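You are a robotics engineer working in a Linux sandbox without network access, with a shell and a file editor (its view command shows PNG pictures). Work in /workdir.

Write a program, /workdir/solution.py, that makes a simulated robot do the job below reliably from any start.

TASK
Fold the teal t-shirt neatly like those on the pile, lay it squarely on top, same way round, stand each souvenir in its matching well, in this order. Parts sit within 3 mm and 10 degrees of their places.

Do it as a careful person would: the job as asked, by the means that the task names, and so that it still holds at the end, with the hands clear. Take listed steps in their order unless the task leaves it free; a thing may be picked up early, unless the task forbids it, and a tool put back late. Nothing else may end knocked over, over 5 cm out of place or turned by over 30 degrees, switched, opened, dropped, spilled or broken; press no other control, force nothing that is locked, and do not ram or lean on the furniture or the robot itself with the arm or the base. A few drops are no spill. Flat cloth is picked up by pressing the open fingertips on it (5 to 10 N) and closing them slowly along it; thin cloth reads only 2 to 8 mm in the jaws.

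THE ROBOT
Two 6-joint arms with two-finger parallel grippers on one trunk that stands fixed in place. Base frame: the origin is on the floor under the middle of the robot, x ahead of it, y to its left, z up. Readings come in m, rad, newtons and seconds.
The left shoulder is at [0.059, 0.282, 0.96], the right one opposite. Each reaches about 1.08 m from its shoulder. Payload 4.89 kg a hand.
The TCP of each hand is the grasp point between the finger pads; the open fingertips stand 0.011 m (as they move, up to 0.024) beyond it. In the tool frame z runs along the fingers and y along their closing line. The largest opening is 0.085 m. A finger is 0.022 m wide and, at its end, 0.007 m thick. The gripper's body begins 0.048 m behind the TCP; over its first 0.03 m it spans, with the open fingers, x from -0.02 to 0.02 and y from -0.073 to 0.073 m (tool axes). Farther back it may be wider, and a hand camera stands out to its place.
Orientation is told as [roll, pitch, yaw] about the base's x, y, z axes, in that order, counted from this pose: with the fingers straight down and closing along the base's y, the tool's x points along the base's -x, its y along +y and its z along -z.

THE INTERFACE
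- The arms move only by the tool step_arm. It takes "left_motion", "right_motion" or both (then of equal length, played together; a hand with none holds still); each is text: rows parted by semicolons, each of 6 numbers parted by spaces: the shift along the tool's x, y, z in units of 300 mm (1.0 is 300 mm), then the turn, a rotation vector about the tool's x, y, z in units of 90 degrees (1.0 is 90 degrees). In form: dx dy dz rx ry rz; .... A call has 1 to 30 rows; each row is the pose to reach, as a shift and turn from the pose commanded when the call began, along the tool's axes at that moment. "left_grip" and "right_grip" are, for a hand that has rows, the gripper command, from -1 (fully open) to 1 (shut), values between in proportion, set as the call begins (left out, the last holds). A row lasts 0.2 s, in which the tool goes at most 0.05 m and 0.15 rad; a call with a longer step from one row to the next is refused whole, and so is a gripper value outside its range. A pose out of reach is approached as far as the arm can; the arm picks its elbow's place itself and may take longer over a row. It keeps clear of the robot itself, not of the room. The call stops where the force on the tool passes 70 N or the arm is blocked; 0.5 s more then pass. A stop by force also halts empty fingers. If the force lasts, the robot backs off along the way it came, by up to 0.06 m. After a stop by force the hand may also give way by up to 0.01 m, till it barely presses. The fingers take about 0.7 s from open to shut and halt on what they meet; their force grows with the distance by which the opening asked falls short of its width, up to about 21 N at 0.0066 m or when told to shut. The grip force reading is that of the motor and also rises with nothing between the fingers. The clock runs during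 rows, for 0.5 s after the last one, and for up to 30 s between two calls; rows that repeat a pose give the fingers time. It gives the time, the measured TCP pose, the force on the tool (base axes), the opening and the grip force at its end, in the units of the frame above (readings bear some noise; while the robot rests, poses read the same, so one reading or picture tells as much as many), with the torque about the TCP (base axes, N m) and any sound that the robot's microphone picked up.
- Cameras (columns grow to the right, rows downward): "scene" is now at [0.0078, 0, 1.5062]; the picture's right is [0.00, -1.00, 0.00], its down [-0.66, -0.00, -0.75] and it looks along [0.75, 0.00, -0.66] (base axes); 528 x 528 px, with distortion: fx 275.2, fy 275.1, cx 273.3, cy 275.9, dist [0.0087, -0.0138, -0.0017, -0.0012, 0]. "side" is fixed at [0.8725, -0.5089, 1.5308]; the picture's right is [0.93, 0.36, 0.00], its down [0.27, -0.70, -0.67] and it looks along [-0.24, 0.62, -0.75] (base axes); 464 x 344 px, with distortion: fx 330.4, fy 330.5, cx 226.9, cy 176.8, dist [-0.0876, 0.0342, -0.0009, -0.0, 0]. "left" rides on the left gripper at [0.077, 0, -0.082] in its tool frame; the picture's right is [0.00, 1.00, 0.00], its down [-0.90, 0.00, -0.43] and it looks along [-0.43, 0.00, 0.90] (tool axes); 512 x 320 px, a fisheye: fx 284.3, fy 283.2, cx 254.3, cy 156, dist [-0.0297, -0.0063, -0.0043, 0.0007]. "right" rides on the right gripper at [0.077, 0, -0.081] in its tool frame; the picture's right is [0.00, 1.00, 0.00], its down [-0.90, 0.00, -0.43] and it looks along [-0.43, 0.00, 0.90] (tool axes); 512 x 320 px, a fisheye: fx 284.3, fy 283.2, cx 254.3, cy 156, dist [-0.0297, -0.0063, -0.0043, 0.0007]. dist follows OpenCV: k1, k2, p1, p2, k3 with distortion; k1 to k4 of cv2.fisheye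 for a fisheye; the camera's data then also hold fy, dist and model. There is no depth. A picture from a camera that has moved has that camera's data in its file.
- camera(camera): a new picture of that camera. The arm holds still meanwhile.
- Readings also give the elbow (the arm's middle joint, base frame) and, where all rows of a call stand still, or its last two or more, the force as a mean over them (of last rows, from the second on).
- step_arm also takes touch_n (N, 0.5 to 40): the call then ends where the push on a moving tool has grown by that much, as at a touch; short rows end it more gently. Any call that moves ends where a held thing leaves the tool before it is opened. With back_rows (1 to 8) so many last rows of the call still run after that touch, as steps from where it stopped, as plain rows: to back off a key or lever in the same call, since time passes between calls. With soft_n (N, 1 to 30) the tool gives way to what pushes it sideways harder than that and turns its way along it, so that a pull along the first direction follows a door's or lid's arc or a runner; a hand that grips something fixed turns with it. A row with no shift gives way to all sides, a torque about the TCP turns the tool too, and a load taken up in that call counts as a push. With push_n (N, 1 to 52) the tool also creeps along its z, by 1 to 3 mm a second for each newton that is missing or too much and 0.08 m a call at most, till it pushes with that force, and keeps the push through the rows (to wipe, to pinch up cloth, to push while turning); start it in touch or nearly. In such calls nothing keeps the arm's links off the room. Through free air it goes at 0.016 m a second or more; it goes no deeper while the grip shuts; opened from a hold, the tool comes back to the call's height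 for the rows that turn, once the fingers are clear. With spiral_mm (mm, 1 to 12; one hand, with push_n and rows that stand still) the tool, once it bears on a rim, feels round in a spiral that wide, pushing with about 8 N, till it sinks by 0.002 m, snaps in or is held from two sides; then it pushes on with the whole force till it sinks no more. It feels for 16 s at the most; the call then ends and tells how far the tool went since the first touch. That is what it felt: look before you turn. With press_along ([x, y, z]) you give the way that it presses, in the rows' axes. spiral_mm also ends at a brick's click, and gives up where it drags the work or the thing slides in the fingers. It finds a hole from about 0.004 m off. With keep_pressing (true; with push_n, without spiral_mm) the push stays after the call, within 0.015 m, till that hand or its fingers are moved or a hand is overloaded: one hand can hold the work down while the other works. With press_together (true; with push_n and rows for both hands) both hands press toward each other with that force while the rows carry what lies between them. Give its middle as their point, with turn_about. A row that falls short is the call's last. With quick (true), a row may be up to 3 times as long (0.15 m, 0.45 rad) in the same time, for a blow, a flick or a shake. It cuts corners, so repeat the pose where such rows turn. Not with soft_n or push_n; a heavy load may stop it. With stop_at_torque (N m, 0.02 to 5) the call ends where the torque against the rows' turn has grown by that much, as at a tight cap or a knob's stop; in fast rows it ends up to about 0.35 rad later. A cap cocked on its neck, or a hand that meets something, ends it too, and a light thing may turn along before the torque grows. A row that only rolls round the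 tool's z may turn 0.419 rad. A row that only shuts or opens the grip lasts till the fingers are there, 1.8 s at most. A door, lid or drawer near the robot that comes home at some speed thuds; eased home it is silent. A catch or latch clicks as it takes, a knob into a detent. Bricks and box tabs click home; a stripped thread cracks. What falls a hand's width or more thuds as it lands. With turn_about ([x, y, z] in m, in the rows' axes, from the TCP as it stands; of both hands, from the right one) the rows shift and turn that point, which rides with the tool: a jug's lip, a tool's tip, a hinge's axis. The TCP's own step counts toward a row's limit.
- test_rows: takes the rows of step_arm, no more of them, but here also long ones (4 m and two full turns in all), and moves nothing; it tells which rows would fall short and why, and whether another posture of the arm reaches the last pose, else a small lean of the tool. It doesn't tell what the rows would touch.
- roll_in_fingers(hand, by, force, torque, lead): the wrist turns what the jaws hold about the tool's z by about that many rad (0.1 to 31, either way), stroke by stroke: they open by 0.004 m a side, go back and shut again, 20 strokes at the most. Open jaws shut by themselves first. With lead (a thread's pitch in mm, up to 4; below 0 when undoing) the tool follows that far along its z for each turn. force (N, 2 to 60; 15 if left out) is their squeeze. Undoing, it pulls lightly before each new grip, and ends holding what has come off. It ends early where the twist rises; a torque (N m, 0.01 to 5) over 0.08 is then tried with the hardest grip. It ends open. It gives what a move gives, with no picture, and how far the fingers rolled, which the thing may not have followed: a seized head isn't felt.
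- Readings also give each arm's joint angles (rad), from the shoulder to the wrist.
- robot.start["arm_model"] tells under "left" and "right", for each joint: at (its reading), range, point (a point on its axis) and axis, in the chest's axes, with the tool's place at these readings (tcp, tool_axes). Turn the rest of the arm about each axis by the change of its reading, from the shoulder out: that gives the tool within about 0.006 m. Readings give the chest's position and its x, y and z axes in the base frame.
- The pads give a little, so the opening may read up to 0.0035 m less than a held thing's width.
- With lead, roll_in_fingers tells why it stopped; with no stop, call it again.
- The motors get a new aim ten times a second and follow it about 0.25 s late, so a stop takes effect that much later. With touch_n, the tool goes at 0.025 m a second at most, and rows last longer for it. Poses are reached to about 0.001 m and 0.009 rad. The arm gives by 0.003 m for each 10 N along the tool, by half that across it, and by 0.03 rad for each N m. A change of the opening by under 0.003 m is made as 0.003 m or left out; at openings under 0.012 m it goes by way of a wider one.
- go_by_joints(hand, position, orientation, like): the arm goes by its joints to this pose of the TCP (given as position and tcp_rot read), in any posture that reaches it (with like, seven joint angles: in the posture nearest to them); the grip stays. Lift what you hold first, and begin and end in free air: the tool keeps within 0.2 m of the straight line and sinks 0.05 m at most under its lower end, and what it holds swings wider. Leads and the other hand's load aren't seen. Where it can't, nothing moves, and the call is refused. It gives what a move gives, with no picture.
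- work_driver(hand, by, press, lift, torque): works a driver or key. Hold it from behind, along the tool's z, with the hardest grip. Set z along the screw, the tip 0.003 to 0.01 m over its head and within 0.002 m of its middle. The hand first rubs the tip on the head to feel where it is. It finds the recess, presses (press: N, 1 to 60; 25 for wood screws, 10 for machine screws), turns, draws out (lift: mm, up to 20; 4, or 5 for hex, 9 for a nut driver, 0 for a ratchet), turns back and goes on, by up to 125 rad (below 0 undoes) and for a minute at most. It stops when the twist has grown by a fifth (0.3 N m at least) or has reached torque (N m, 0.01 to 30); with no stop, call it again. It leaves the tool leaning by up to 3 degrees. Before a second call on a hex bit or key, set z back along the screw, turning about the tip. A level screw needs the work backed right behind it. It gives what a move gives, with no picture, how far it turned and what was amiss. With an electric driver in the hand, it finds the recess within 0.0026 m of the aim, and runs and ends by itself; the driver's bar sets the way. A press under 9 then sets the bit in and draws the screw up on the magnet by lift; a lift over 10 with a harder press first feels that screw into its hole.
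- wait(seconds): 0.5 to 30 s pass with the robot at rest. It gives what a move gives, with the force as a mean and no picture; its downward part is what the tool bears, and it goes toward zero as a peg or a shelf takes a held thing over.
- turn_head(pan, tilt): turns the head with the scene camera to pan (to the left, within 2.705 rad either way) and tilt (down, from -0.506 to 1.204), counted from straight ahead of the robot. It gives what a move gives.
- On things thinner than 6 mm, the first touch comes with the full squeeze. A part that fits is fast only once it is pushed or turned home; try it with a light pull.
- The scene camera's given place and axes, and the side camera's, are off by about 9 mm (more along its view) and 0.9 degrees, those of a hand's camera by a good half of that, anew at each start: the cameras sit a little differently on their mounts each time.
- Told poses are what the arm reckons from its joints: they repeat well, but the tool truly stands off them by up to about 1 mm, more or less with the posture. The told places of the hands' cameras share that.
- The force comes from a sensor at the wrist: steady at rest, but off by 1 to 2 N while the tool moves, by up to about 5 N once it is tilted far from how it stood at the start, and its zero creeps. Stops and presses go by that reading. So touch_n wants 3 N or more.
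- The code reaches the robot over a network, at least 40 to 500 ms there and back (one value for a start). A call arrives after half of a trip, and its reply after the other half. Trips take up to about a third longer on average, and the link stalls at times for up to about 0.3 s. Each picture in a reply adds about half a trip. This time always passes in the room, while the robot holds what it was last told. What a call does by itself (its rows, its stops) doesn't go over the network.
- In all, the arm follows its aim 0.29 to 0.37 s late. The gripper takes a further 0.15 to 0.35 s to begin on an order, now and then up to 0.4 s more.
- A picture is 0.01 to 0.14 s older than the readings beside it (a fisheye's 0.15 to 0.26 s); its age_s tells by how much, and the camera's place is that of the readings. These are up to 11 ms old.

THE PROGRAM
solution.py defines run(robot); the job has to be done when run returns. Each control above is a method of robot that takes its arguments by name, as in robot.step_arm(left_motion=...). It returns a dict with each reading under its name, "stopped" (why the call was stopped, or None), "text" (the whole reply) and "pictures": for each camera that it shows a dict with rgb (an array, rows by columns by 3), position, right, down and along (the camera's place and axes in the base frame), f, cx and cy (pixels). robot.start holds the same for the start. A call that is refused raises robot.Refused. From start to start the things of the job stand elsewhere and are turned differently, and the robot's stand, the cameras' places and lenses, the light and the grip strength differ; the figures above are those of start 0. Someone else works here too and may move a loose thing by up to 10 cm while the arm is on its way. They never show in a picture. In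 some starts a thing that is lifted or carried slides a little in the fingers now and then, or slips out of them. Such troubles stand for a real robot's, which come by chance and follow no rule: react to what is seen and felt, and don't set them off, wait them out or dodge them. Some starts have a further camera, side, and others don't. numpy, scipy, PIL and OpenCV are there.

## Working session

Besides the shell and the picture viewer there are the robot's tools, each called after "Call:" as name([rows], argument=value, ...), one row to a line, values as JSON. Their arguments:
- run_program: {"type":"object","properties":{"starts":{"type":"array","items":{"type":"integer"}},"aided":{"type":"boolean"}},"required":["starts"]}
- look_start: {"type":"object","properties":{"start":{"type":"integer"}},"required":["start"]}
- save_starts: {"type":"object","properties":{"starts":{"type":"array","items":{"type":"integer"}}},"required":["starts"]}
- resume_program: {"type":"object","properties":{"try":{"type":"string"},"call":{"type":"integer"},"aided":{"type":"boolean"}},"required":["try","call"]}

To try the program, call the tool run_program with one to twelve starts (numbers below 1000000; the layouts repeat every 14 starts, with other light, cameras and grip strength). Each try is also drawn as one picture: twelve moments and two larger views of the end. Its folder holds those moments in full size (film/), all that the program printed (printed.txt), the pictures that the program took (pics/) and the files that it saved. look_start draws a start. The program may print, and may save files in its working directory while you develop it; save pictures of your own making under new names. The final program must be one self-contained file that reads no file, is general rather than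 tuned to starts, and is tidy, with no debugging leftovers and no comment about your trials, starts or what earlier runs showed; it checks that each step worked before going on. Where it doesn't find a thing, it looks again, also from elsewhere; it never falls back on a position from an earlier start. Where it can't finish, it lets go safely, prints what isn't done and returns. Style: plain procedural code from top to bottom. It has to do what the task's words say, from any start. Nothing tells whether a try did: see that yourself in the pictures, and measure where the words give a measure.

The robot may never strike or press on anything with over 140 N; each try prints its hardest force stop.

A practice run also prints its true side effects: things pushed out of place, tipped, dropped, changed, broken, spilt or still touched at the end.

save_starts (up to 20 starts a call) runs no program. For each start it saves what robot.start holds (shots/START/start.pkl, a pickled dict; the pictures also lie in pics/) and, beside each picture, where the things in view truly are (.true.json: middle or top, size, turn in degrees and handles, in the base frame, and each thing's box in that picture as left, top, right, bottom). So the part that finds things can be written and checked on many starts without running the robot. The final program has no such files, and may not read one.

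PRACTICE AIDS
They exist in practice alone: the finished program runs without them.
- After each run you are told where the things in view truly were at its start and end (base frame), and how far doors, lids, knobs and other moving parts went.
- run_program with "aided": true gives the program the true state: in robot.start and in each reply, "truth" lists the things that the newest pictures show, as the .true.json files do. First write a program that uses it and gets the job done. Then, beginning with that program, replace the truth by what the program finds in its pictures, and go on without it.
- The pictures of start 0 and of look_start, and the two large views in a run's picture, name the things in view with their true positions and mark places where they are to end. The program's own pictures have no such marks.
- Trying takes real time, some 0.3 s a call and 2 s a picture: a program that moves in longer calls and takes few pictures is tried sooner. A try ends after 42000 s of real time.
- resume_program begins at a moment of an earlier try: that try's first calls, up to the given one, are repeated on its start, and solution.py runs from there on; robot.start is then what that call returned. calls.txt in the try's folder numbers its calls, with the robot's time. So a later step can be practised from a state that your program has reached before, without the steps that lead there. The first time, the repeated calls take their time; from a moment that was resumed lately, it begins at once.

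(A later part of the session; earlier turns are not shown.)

Call:
run_program(starts=[29,30,31,32,33,35,36,37,38,39,40,41], aided=true)

```text
start 29: the program ran to its end; ended at 621 s after 304 calls; force stops 0; side effects: none; picture: runs/024_start29/film.png
truly, at the start (base frame, m): teal t-shirt middle [0.861, -0.228, 0.766], its own corners (two of the hem, then the upper outer ends) [[0.818, -0.27, 0.746], [0.825, -0.217, 0.742], [0.882, -0.255, 0.741], [0.804, -0.094, 0.747]], the middle of its top edge [0.883, -0.177, 0.742], 20% lying open; souvenir stand middle [0.885, 0.235, 0.747], turned -54.0 degrees; white souvenir pawn middle [0.821, 0.095, 0.762], turned 174.0 degrees; yellow souvenir cube middle [0.729, 0.234, 0.752], turned 75.0 degrees; red souvenir house middle [1.028, -0.001, 0.758], turned 112.0 degrees; purple souvenir tower middle [0.764, -0.145, 0.767], turned 67.0 degrees; orange souvenir vase middle [0.749, -0.033, 0.763], turned 11.0 degrees
truly, at the end (base frame, m): teal t-shirt middle [0.825, -0.607, 0.795], its own corners (two of the hem, then the upper outer ends) [[0.963, -0.593, 0.797], [0.934, -0.693, 0.789], [0.875, -0.629, 0.792], [0.873, -0.602, 0.787]], the middle of its top edge [0.937, -0.634, 0.799], 28% lying open; souvenir stand middle [0.881, 0.23, 0.747], turned -54.0 degrees; white souvenir pawn middle [0.905, 0.274, 0.77], turned 178.0 degrees; yellow souvenir cube middle [0.93, 0.237, 0.76], turned 36.0 degrees; red souvenir house middle [0.88, 0.23, 0.766], turned 126.0 degrees; purple souvenir tower middle [0.831, 0.22, 0.775], turned 126.0 degrees; orange souvenir vase middle [0.857, 0.183, 0.771], turned 22.0 degrees; folded teal t-shirt middle [0.834, -0.618, 0.771], turned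 -106.0 degrees
t 620.5 ['house', 'cube', 'vase', 'pawn', 'tower']

start 30: the program ran to its end; ended at 461 s after 283 calls; force stops 0; side effects: none; picture: runs/024_start30/film.png
truly, at the start (base frame, m): teal t-shirt middle [0.873, -0.325, 0.766], its own corners (two of the hem, then the upper outer ends) [[0.825, -0.36, 0.746], [0.84, -0.308, 0.742], [0.891, -0.355, 0.741], [0.838, -0.183, 0.747]], the middle of its top edge [0.904, -0.278, 0.742], 20% lying open; souvenir stand middle [0.934, 0.164, 0.747], turned -143.0 degrees; white souvenir pawn middle [0.77, -0.024, 0.762], turned -117.0 degrees; yellow souvenir cube middle [0.857, -0.127, 0.752], turned 142.0 degrees; red souvenir house middle [0.676, 0.246, 0.758], turned -102.0 degrees; purple souvenir tower middle [0.791, 0.022, 0.767], turned -4.0 degrees; orange souvenir vase middle [0.773, 0.111, 0.763], turned -160.0 degrees
truly, at the end (base frame, m): teal t-shirt middle [0.838, -0.618, 0.797], its own corners (two of the hem, then the upper outer ends) [[0.927, -0.523, 0.808], [0.969, -0.66, 0.783], [0.891, -0.595, 0.798], [0.887, -0.583, 0.793]], the middle of its top edge [0.945, -0.573, 0.796], 27% lying open; souvenir stand middle [0.933, 0.165, 0.747], turned -142.0 degrees; white souvenir pawn middle [0.977, 0.143, 0.77], turned -92.0 degrees; yellow souvenir cube middle [0.942, 0.115, 0.76], turned 128.0 degrees; red souvenir house middle [0.933, 0.165, 0.766], turned -142.0 degrees; purple souvenir tower middle [0.923, 0.215, 0.775], turned 38.0 degrees; orange souvenir vase middle [0.887, 0.185, 0.771], turned -146.0 degrees; folded teal t-shirt middle [0.853, -0.616, 0.771], turned -66.0 degrees
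t 461.4 ['house', 'cube', 'vase', 'pawn', 'tower']

start 31: the program ran to its end; ended at 597 s after 298 calls; force stops 0; side effects: none; picture: runs/024_start31/film.png
truly, at the start (base frame, m): teal t-shirt middle [0.753, -0.377, 0.766], its own corners (two of the hem, then the upper outer ends) [[0.693, -0.38, 0.746], [0.734, -0.345, 0.742], [0.75, -0.412, 0.741], [0.801, -0.239, 0.747]], the middle of its top edge [0.804, -0.355, 0.742], 20% lying open; souvenir stand middle [0.933, 0.16, 0.747], turned -130.0 degrees; white souvenir pawn middle [0.686, 0.164, 0.762], turned -30.0 degrees; yellow souvenir cube middle [0.819, -0.02, 0.752], turned 137.0 degrees; red souvenir house middle [0.707, 0.067, 0.758], turned -5.0 degrees; purple souvenir tower middle [0.745, 0.243, 0.767], turned 96.0 degrees; orange souvenir vase middle [0.723, -0.155, 0.763], turned -95.0 degrees
truly, at the end (base frame, m): teal t-shirt middle [0.773, -0.614, 0.794], its own corners (two of the hem, then the upper outer ends) [[0.902, -0.548, 0.795], [0.896, -0.649, 0.81], [0.828, -0.618, 0.787], [0.812, -0.603, 0.788]], the middle of its top edge [0.881, -0.593, 0.805], 28% lying open; souvenir stand middle [0.932, 0.158, 0.747], turned -128.0 degrees; white souvenir pawn middle [0.982, 0.147, 0.77], turned 14.0 degrees; yellow souvenir cube middle [0.952, 0.112, 0.76], turned 142.0 degrees; red souvenir house middle [0.932, 0.158, 0.766], turned 52.0 degrees; purple souvenir tower middle [0.911, 0.204, 0.775], turned 51.0 degrees; orange souvenir vase middle [0.882, 0.167, 0.771], turned -96.0 degrees; folded teal t-shirt middle [0.79, -0.615, 0.771], turned -82.0 degrees; folded teal t-shirt middle [0.805, -0.614, 0.75], turned -86.0 degrees
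t 596.6 ['house', 'cube', 'vase', 'pawn', 'tower']

start 32: the program ran to its end; ended at 543 s after 278 calls; force stops 0; side effects: none; picture: runs/024_start32/film.png
truly, at the start (base frame, m): teal t-shirt middle [0.742, -0.218, 0.766], its own corners (two of the hem, then the upper outer ends) [[0.685, -0.236, 0.746], [0.716, -0.192, 0.742], [0.748, -0.253, 0.741], [0.755, -0.073, 0.747]], the middle of its top edge [0.786, -0.184, 0.742], 20% lying open; souvenir stand middle [0.774, 0.062, 0.747], turned 11.0 degrees; white souvenir pawn middle [0.856, 0.294, 0.762], turned 96.0 degrees; yellow souvenir cube middle [0.687, 0.196, 0.752], turned -104.0 degrees; red souvenir house middle [0.925, 0.181, 0.758], turned -4.0 degrees; purple souvenir tower middle [0.923, -0.034, 0.767], turned -161.0 degrees; orange souvenir vase middle [0.614, 0.033, 0.763], turned 38.0 degrees; folded teal t-shirt middle [0.859, -0.572, 0.771], turned -82.0 degrees
truly, at the end (base frame, m): teal t-shirt middle [0.85, -0.575, 0.796], its own corners (two of the hem, then the upper outer ends) [[0.96, -0.515, 0.784], [0.971, -0.613, 0.794], [0.904, -0.576, 0.799], [0.911, -0.565, 0.793]], the middle of its top edge [0.967, -0.575, 0.791], 27% lying open; souvenir stand middle [0.766, 0.063, 0.747], turned 11.0 degrees; white souvenir pawn middle [0.736, 0.103, 0.77], turned 93.0 degrees; yellow souvenir cube middle [0.781, 0.111, 0.76], turned -79.0 degrees; red souvenir house middle [0.767, 0.062, 0.766], turned 11.0 degrees; purple souvenir tower middle [0.753, 0.015, 0.775], turned -168.0 degrees; orange souvenir vase middle [0.797, 0.024, 0.771], turned 40.0 degrees; folded teal t-shirt middle [0.867, -0.574, 0.771], turned -84.0 degrees
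t 542.8 ['house', 'cube', 'vase', 'pawn', 'tower']

start 33: the program ran to its end; ended at 480 s after 284 calls; force stops 0; side effects: none; picture: runs/024_start33/film.png
truly, at the start (base frame, m): teal t-shirt middle [0.836, -0.254, 0.766], its own corners (two of the hem, then the upper outer ends) [[0.779, -0.273, 0.746], [0.809, -0.228, 0.742], [0.843, -0.288, 0.741], [0.846, -0.109, 0.747]], the middle of its top edge [0.879, -0.219, 0.742], 21% lying open; souvenir stand middle [0.927, 0.188, 0.747], turned -145.0 degrees; white souvenir pawn middle [0.689, 0.013, 0.762], turned -130.0 degrees; yellow souvenir cube middle [0.709, 0.223, 0.752], turned 115.0 degrees; red souvenir house middle [0.786, 0.151, 0.758], turned -64.0 degrees; purple souvenir tower middle [0.72, 0.13, 0.767], turned -17.0 degrees; orange souvenir vase middle [0.65, 0.092, 0.763], turned 89.0 degrees
truly, at the end (base frame, m): teal t-shirt middle [0.855, -0.637, 0.796], its own corners (two of the hem, then the upper outer ends) [[0.962, -0.597, 0.787], [0.982, -0.671, 0.785], [0.911, -0.614, 0.801], [0.905, -0.629, 0.794]], the middle of its top edge [0.968, -0.603, 0.788], 27% lying open; souvenir stand middle [0.919, 0.191, 0.747], turned -144.0 degrees; white souvenir pawn middle [0.962, 0.167, 0.77], turned -69.0 degrees; yellow souvenir cube middle [0.925, 0.14, 0.76], turned 126.0 degrees; red souvenir house middle [0.919, 0.191, 0.766], turned -144.0 degrees; purple souvenir tower middle [0.911, 0.241, 0.775], turned -54.0 degrees; orange souvenir vase middle [0.872, 0.213, 0.771], turned 75.0 degrees
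t 479.9 ['house', 'cube', 'vase', 'pawn', 'tower']

start 35: the program ran to its end; ended at 493 s after 290 calls; force stops 0; side effects: none; picture: runs/024_start35/film.png
truly, at the start (base frame, m): teal t-shirt middle [0.835, -0.301, 0.766], its own corners (two of the hem, then the upper outer ends) [[0.785, -0.334, 0.746], [0.802, -0.283, 0.742], [0.851, -0.332, 0.741], [0.805, -0.158, 0.747]], the middle of its top edge [0.867, -0.255, 0.742], 20% lying open; souvenir stand middle [0.894, 0.064, 0.747], turned 99.0 degrees; white souvenir pawn middle [0.864, -0.193, 0.762], turned -167.0 degrees; yellow souvenir cube middle [0.727, 0.041, 0.752], turned 64.0 degrees; red souvenir house middle [0.684, 0.149, 0.758], turned -83.0 degrees; purple souvenir tower middle [0.738, 0.204, 0.767], turned 44.0 degrees; orange souvenir vase middle [0.753, -0.107, 0.763], turned -84.0 degrees
truly, at the end (base frame, m): teal t-shirt middle [0.747, -0.731, 0.798], its own corners (two of the hem, then the upper outer ends) [[0.826, -0.701, 0.787], [0.857, -0.767, 0.786], [0.823, -0.721, 0.808], [0.813, -0.712, 0.805]], the middle of its top edge [0.864, -0.711, 0.783], 26% lying open; souvenir stand middle [0.892, 0.064, 0.747], turned 99.0 degrees; white souvenir pawn middle [0.851, 0.036, 0.77], turned -156.0 degrees; yellow souvenir cube middle [0.844, 0.082, 0.76], turned 98.0 degrees; red souvenir house middle [0.891, 0.064, 0.766], turned -81.0 degrees; purple souvenir tower middle [0.94, 0.05, 0.775], turned 99.0 degrees; orange souvenir vase middle [0.933, 0.094, 0.771], turned -59.0 degrees
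t 493.1 ['house', 'cube', 'vase', 'pawn', 'tower']

start 36: the program ran to its end; ended at 448 s after 269 calls; force stops 0; side effects: none; picture: runs/024_start36/film.png
truly, at the start (base frame, m): teal t-shirt middle [0.85, -0.216, 0.766], its own corners (two of the hem, then the upper outer ends) [[0.805, -0.255, 0.746], [0.815, -0.202, 0.742], [0.87, -0.245, 0.741], [0.803, -0.078, 0.747]], the middle of its top edge [0.876, -0.167, 0.742], 20% lying open; souvenir stand middle [0.823, 0.086, 0.747], turned -4.0 degrees; white souvenir pawn middle [0.82, 0.266, 0.762], turned 59.0 degrees; yellow souvenir cube middle [0.883, 0.304, 0.752], turned 54.0 degrees; red souvenir house middle [0.711, 0.308, 0.758], turned -83.0 degrees; purple souvenir tower middle [0.64, 0.168, 0.767], turned 102.0 degrees; orange souvenir vase middle [0.636, 0.23, 0.763], turned 82.0 degrees; folded teal t-shirt middle [0.745, -0.529, 0.771], turned -77.0 degrees
truly, at the end (base frame, m): teal t-shirt middle [0.737, -0.526, 0.796], its own corners (two of the hem, then the upper outer ends) [[0.846, -0.464, 0.792], [0.85, -0.579, 0.795], [0.782, -0.512, 0.788], [0.79, -0.506, 0.801]], the middle of its top edge [0.855, -0.51, 0.792], 27% lying open; souvenir stand middle [0.823, 0.086, 0.747], turned -5.0 degrees; white souvenir pawn middle [0.804, 0.132, 0.77], turned 57.0 degrees; yellow souvenir cube middle [0.851, 0.129, 0.76], turned 85.0 degrees; red souvenir house middle [0.823, 0.087, 0.766], turned -5.0 degrees; purple souvenir tower middle [0.799, 0.043, 0.775], turned 85.0 degrees; orange souvenir vase middle [0.844, 0.038, 0.771], turned 86.0 degrees; folded teal t-shirt middle [0.751, -0.531, 0.771], turned -78.0 degrees; folded teal t-shirt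 middle [0.765, -0.526, 0.75], turned -82.0 degrees
t 447.5 ['house', 'cube', 'vase', 'pawn', 'tower']

start 37: the program ran to its end; ended at 502 s after 276 calls; force stops 0; side effects: none; picture: runs/024_start37/film.png
truly, at the start (base frame, m): teal t-shirt middle [0.826, -0.127, 0.766], its own corners (two of the hem, then the upper outer ends) [[0.766, -0.125, 0.746], [0.81, -0.094, 0.742], [0.821, -0.162, 0.741], [0.886, 0.006, 0.747]], the middle of its top edge [0.879, -0.109, 0.742], 20% lying open; souvenir stand middle [0.845, 0.183, 0.747], turned -108.0 degrees; white souvenir pawn middle [0.733, 0.337, 0.762], turned -16.0 degrees; yellow souvenir cube middle [0.638, 0.005, 0.752], turned -35.0 degrees; red souvenir house middle [0.721, 0.276, 0.758], turned -120.0 degrees; purple souvenir tower middle [0.63, 0.242, 0.767], turned 35.0 degrees; orange souvenir vase middle [0.826, 0.339, 0.763], turned -170.0 degrees
truly, at the end (base frame, m): teal t-shirt middle [0.845, -0.489, 0.798], its own corners (two of the hem, then the upper outer ends) [[0.92, -0.368, 0.786], [0.953, -0.487, 0.795], [0.908, -0.478, 0.789], [0.887, -0.443, 0.786]], the middle of its top edge [0.947, -0.434, 0.787], 27% lying open; souvenir stand middle [0.841, 0.184, 0.747], turned -108.0 degrees; white souvenir pawn middle [0.891, 0.191, 0.77], turned -12.0 degrees; yellow souvenir cube middle [0.876, 0.148, 0.76], turned -18.0 degrees; red souvenir house middle [0.841, 0.184, 0.766], turned -108.0 degrees; purple souvenir tower middle [0.805, 0.22, 0.775], turned 72.0 degrees; orange souvenir vase middle [0.791, 0.175, 0.771], turned -159.0 degrees; folded teal t-shirt middle [0.859, -0.485, 0.771], turned -59.0 degrees; folded teal t-shirt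 middle [0.87, -0.485, 0.75], turned -61.0 degrees
t 501.5 ['house', 'cube', 'vase', 'pawn', 'tower']

start 38: the program ran to its end; ended at 486 s after 292 calls; force stops 0; side effects: none; picture: runs/024_start38/film.png
truly, at the start (base frame, m): teal t-shirt middle [0.825, -0.372, 0.766], its own corners (two of the hem, then the upper outer ends) [[0.767, -0.389, 0.746], [0.799, -0.345, 0.742], [0.83, -0.407, 0.741], [0.841, -0.227, 0.747]], the middle of its top edge [0.869, -0.339, 0.742], 20% lying open; souvenir stand middle [0.869, 0.124, 0.747], turned 100.0 degrees; white souvenir pawn middle [0.857, -0.002, 0.762], turned -74.0 degrees; yellow souvenir cube middle [0.611, -0.056, 0.752], turned 96.0 degrees; red souvenir house middle [0.747, 0.219, 0.758], turned 76.0 degrees; purple souvenir tower middle [0.666, 0.046, 0.767], turned 58.0 degrees; orange souvenir vase middle [0.637, 0.136, 0.763], turned 144.0 degrees
truly, at the end (base frame, m): teal t-shirt middle [0.861, -0.62, 0.795], its own corners (two of the hem, then the upper outer ends) [[0.968, -0.527, 0.793], [0.967, -0.666, 0.799], [0.932, -0.632, 0.79], [0.908, -0.609, 0.791]], the middle of its top edge [0.982, -0.604, 0.79], 29% lying open; souvenir stand middle [0.872, 0.123, 0.747], turned 100.0 degrees; white souvenir pawn middle [0.831, 0.093, 0.77], turned -66.0 degrees; yellow souvenir cube middle [0.822, 0.139, 0.76], turned 100.0 degrees; red souvenir house middle [0.872, 0.124, 0.766], turned 100.0 degrees; purple souvenir tower middle [0.92, 0.11, 0.775], turned 100.0 degrees; orange souvenir vase middle [0.911, 0.155, 0.771], turned 131.0 degrees
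t 485.5 ['house', 'cube', 'vase', 'pawn', 'tower']

start 39: the program ran to its end; ended at 558 s after 296 calls; force stops 0; side effects: none; picture: runs/024_start39/film.png
truly, at the start (base frame, m): teal t-shirt middle [0.748, -0.418, 0.766], its own corners (two of the hem, then the upper outer ends) [[0.689, -0.425, 0.746], [0.727, -0.387, 0.742], [0.749, -0.453, 0.741], [0.787, -0.277, 0.747]], the middle of its top edge [0.798, -0.392, 0.742], 21% lying open; souvenir stand middle [0.858, -0.077, 0.747], turned 115.0 degrees; white souvenir pawn middle [0.664, 0.009, 0.762], turned -45.0 degrees; yellow souvenir cube middle [1.024, 0.005, 0.752], turned -155.0 degrees; red souvenir house middle [0.732, -0.113, 0.758], turned -95.0 degrees; purple souvenir tower middle [0.612, -0.113, 0.767], turned -46.0 degrees; orange souvenir vase middle [0.806, 0.099, 0.763], turned 23.0 degrees
truly, at the end (base frame, m): teal t-shirt middle [0.803, -0.703, 0.795], its own corners (two of the hem, then the upper outer ends) [[0.917, -0.635, 0.788], [0.928, -0.721, 0.791], [0.828, -0.688, 0.796], [0.862, -0.711, 0.797]], the middle of its top edge [0.916, -0.694, 0.795], 27% lying open; souvenir stand middle [0.857, -0.074, 0.747], turned 115.0 degrees; white souvenir pawn middle [0.827, -0.113, 0.77], turned -15.0 degrees; yellow souvenir cube middle [0.806, -0.073, 0.76], turned -154.0 degrees; red souvenir house middle [0.857, -0.075, 0.766], turned -65.0 degrees; purple souvenir tower middle [0.907, -0.074, 0.775], turned -66.0 degrees; orange souvenir vase middle [0.888, -0.034, 0.771], turned 57.0 degrees
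t 557.6 ['house', 'cube', 'vase', 'pawn', 'tower']

start 40: the program ran to its end; ended at 505 s after 293 calls; force stops 0; side effects: none; picture: runs/024_start40/film.png
truly, at the start (base frame, m): teal t-shirt middle [0.767, -0.253, 0.766], its own corners (two of the hem, then the upper outer ends) [[0.714, -0.283, 0.746], [0.735, -0.233, 0.742], [0.78, -0.285, 0.741], [0.748, -0.108, 0.747]], the middle of its top edge [0.802, -0.21, 0.742], 20% lying open; souvenir stand middle [0.92, 0.2, 0.747], turned -39.0 degrees; white souvenir pawn middle [0.876, 0.046, 0.762], turned -68.0 degrees; yellow souvenir cube middle [0.681, 0.136, 0.752], turned -98.0 degrees; red souvenir house middle [0.647, 0.21, 0.758], turned -144.0 degrees; purple souvenir tower middle [0.702, 0.182, 0.767], turned -83.0 degrees; orange souvenir vase middle [0.755, 0.185, 0.763], turned 159.0 degrees
truly, at the end (base frame, m): teal t-shirt middle [0.757, -0.623, 0.794], its own corners (two of the hem, then the upper outer ends) [[0.876, -0.577, 0.793], [0.902, -0.688, 0.788], [0.79, -0.602, 0.801], [0.793, -0.606, 0.794]], the middle of its top edge [0.859, -0.601, 0.801], 29% lying open; souvenir stand middle [0.914, 0.197, 0.747], turned -39.0 degrees; white souvenir pawn middle [0.925, 0.247, 0.77], turned -24.0 degrees; yellow souvenir cube middle [0.96, 0.218, 0.76], turned -39.0 degrees; red souvenir house middle [0.914, 0.197, 0.766], turned 141.0 degrees; purple souvenir tower middle [0.869, 0.175, 0.775], turned -39.0 degrees; orange souvenir vase middle [0.903, 0.147, 0.771], turned 152.0 degrees; folded teal t-shirt middle [0.775, -0.624, 0.771], turned -80.0 degrees; folded teal t-shirt middle [0.791, -0.621, 0.75], turned -83.0 degrees
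t 504.3 ['house', 'cube', 'vase', 'pawn', 'tower']

start 41: the program ran to its end; ended at 491 s after 279 calls; force stops 0; side effects: none; picture: runs/024_start41/film.png
truly, at the start (base frame, m): teal t-shirt middle [0.72, -0.195, 0.766], its own corners (two of the hem, then the upper outer ends) [[0.668, -0.224, 0.746], [0.689, -0.175, 0.742], [0.734, -0.228, 0.741], [0.703, -0.05, 0.747]], the middle of its top edge [0.756, -0.153, 0.742], 20% lying open; souvenir stand middle [0.918, 0.205, 0.747], turned 13.0 degrees; white souvenir pawn middle [0.794, 0.245, 0.762], turned 153.0 degrees; yellow souvenir cube middle [0.721, 0.106, 0.752], turned 10.0 degrees; red souvenir house middle [0.714, 0.003, 0.758], turned -34.0 degrees; purple souvenir tower middle [0.788, 0.05, 0.767], turned -107.0 degrees; orange souvenir vase middle [0.707, 0.22, 0.763], turned 45.0 degrees
truly, at the end (base frame, m): teal t-shirt middle [0.852, -0.597, 0.794], its own corners (two of the hem, then the upper outer ends) [[0.972, -0.614, 0.79], [0.93, -0.715, 0.787], [0.884, -0.61, 0.79], [0.907, -0.609, 0.809]], the middle of its top edge [0.954, -0.658, 0.791], 28% lying open; souvenir stand middle [0.919, 0.203, 0.747], turned 12.0 degrees; white souvenir pawn middle [0.888, 0.242, 0.77], turned 140.0 degrees; yellow souvenir cube middle [0.932, 0.252, 0.76], turned 12.0 degrees; red souvenir house middle [0.919, 0.204, 0.766], turned 12.0 degrees; purple souvenir tower middle [0.907, 0.155, 0.775], turned -76.0 degrees; orange souvenir vase middle [0.952, 0.164, 0.771], turned 98.0 degrees; folded teal t-shirt middle [0.862, -0.605, 0.771], turned -117.0 degrees
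t 490.7 ['house', 'cube', 'vase', 'pawn', 'tower']
```

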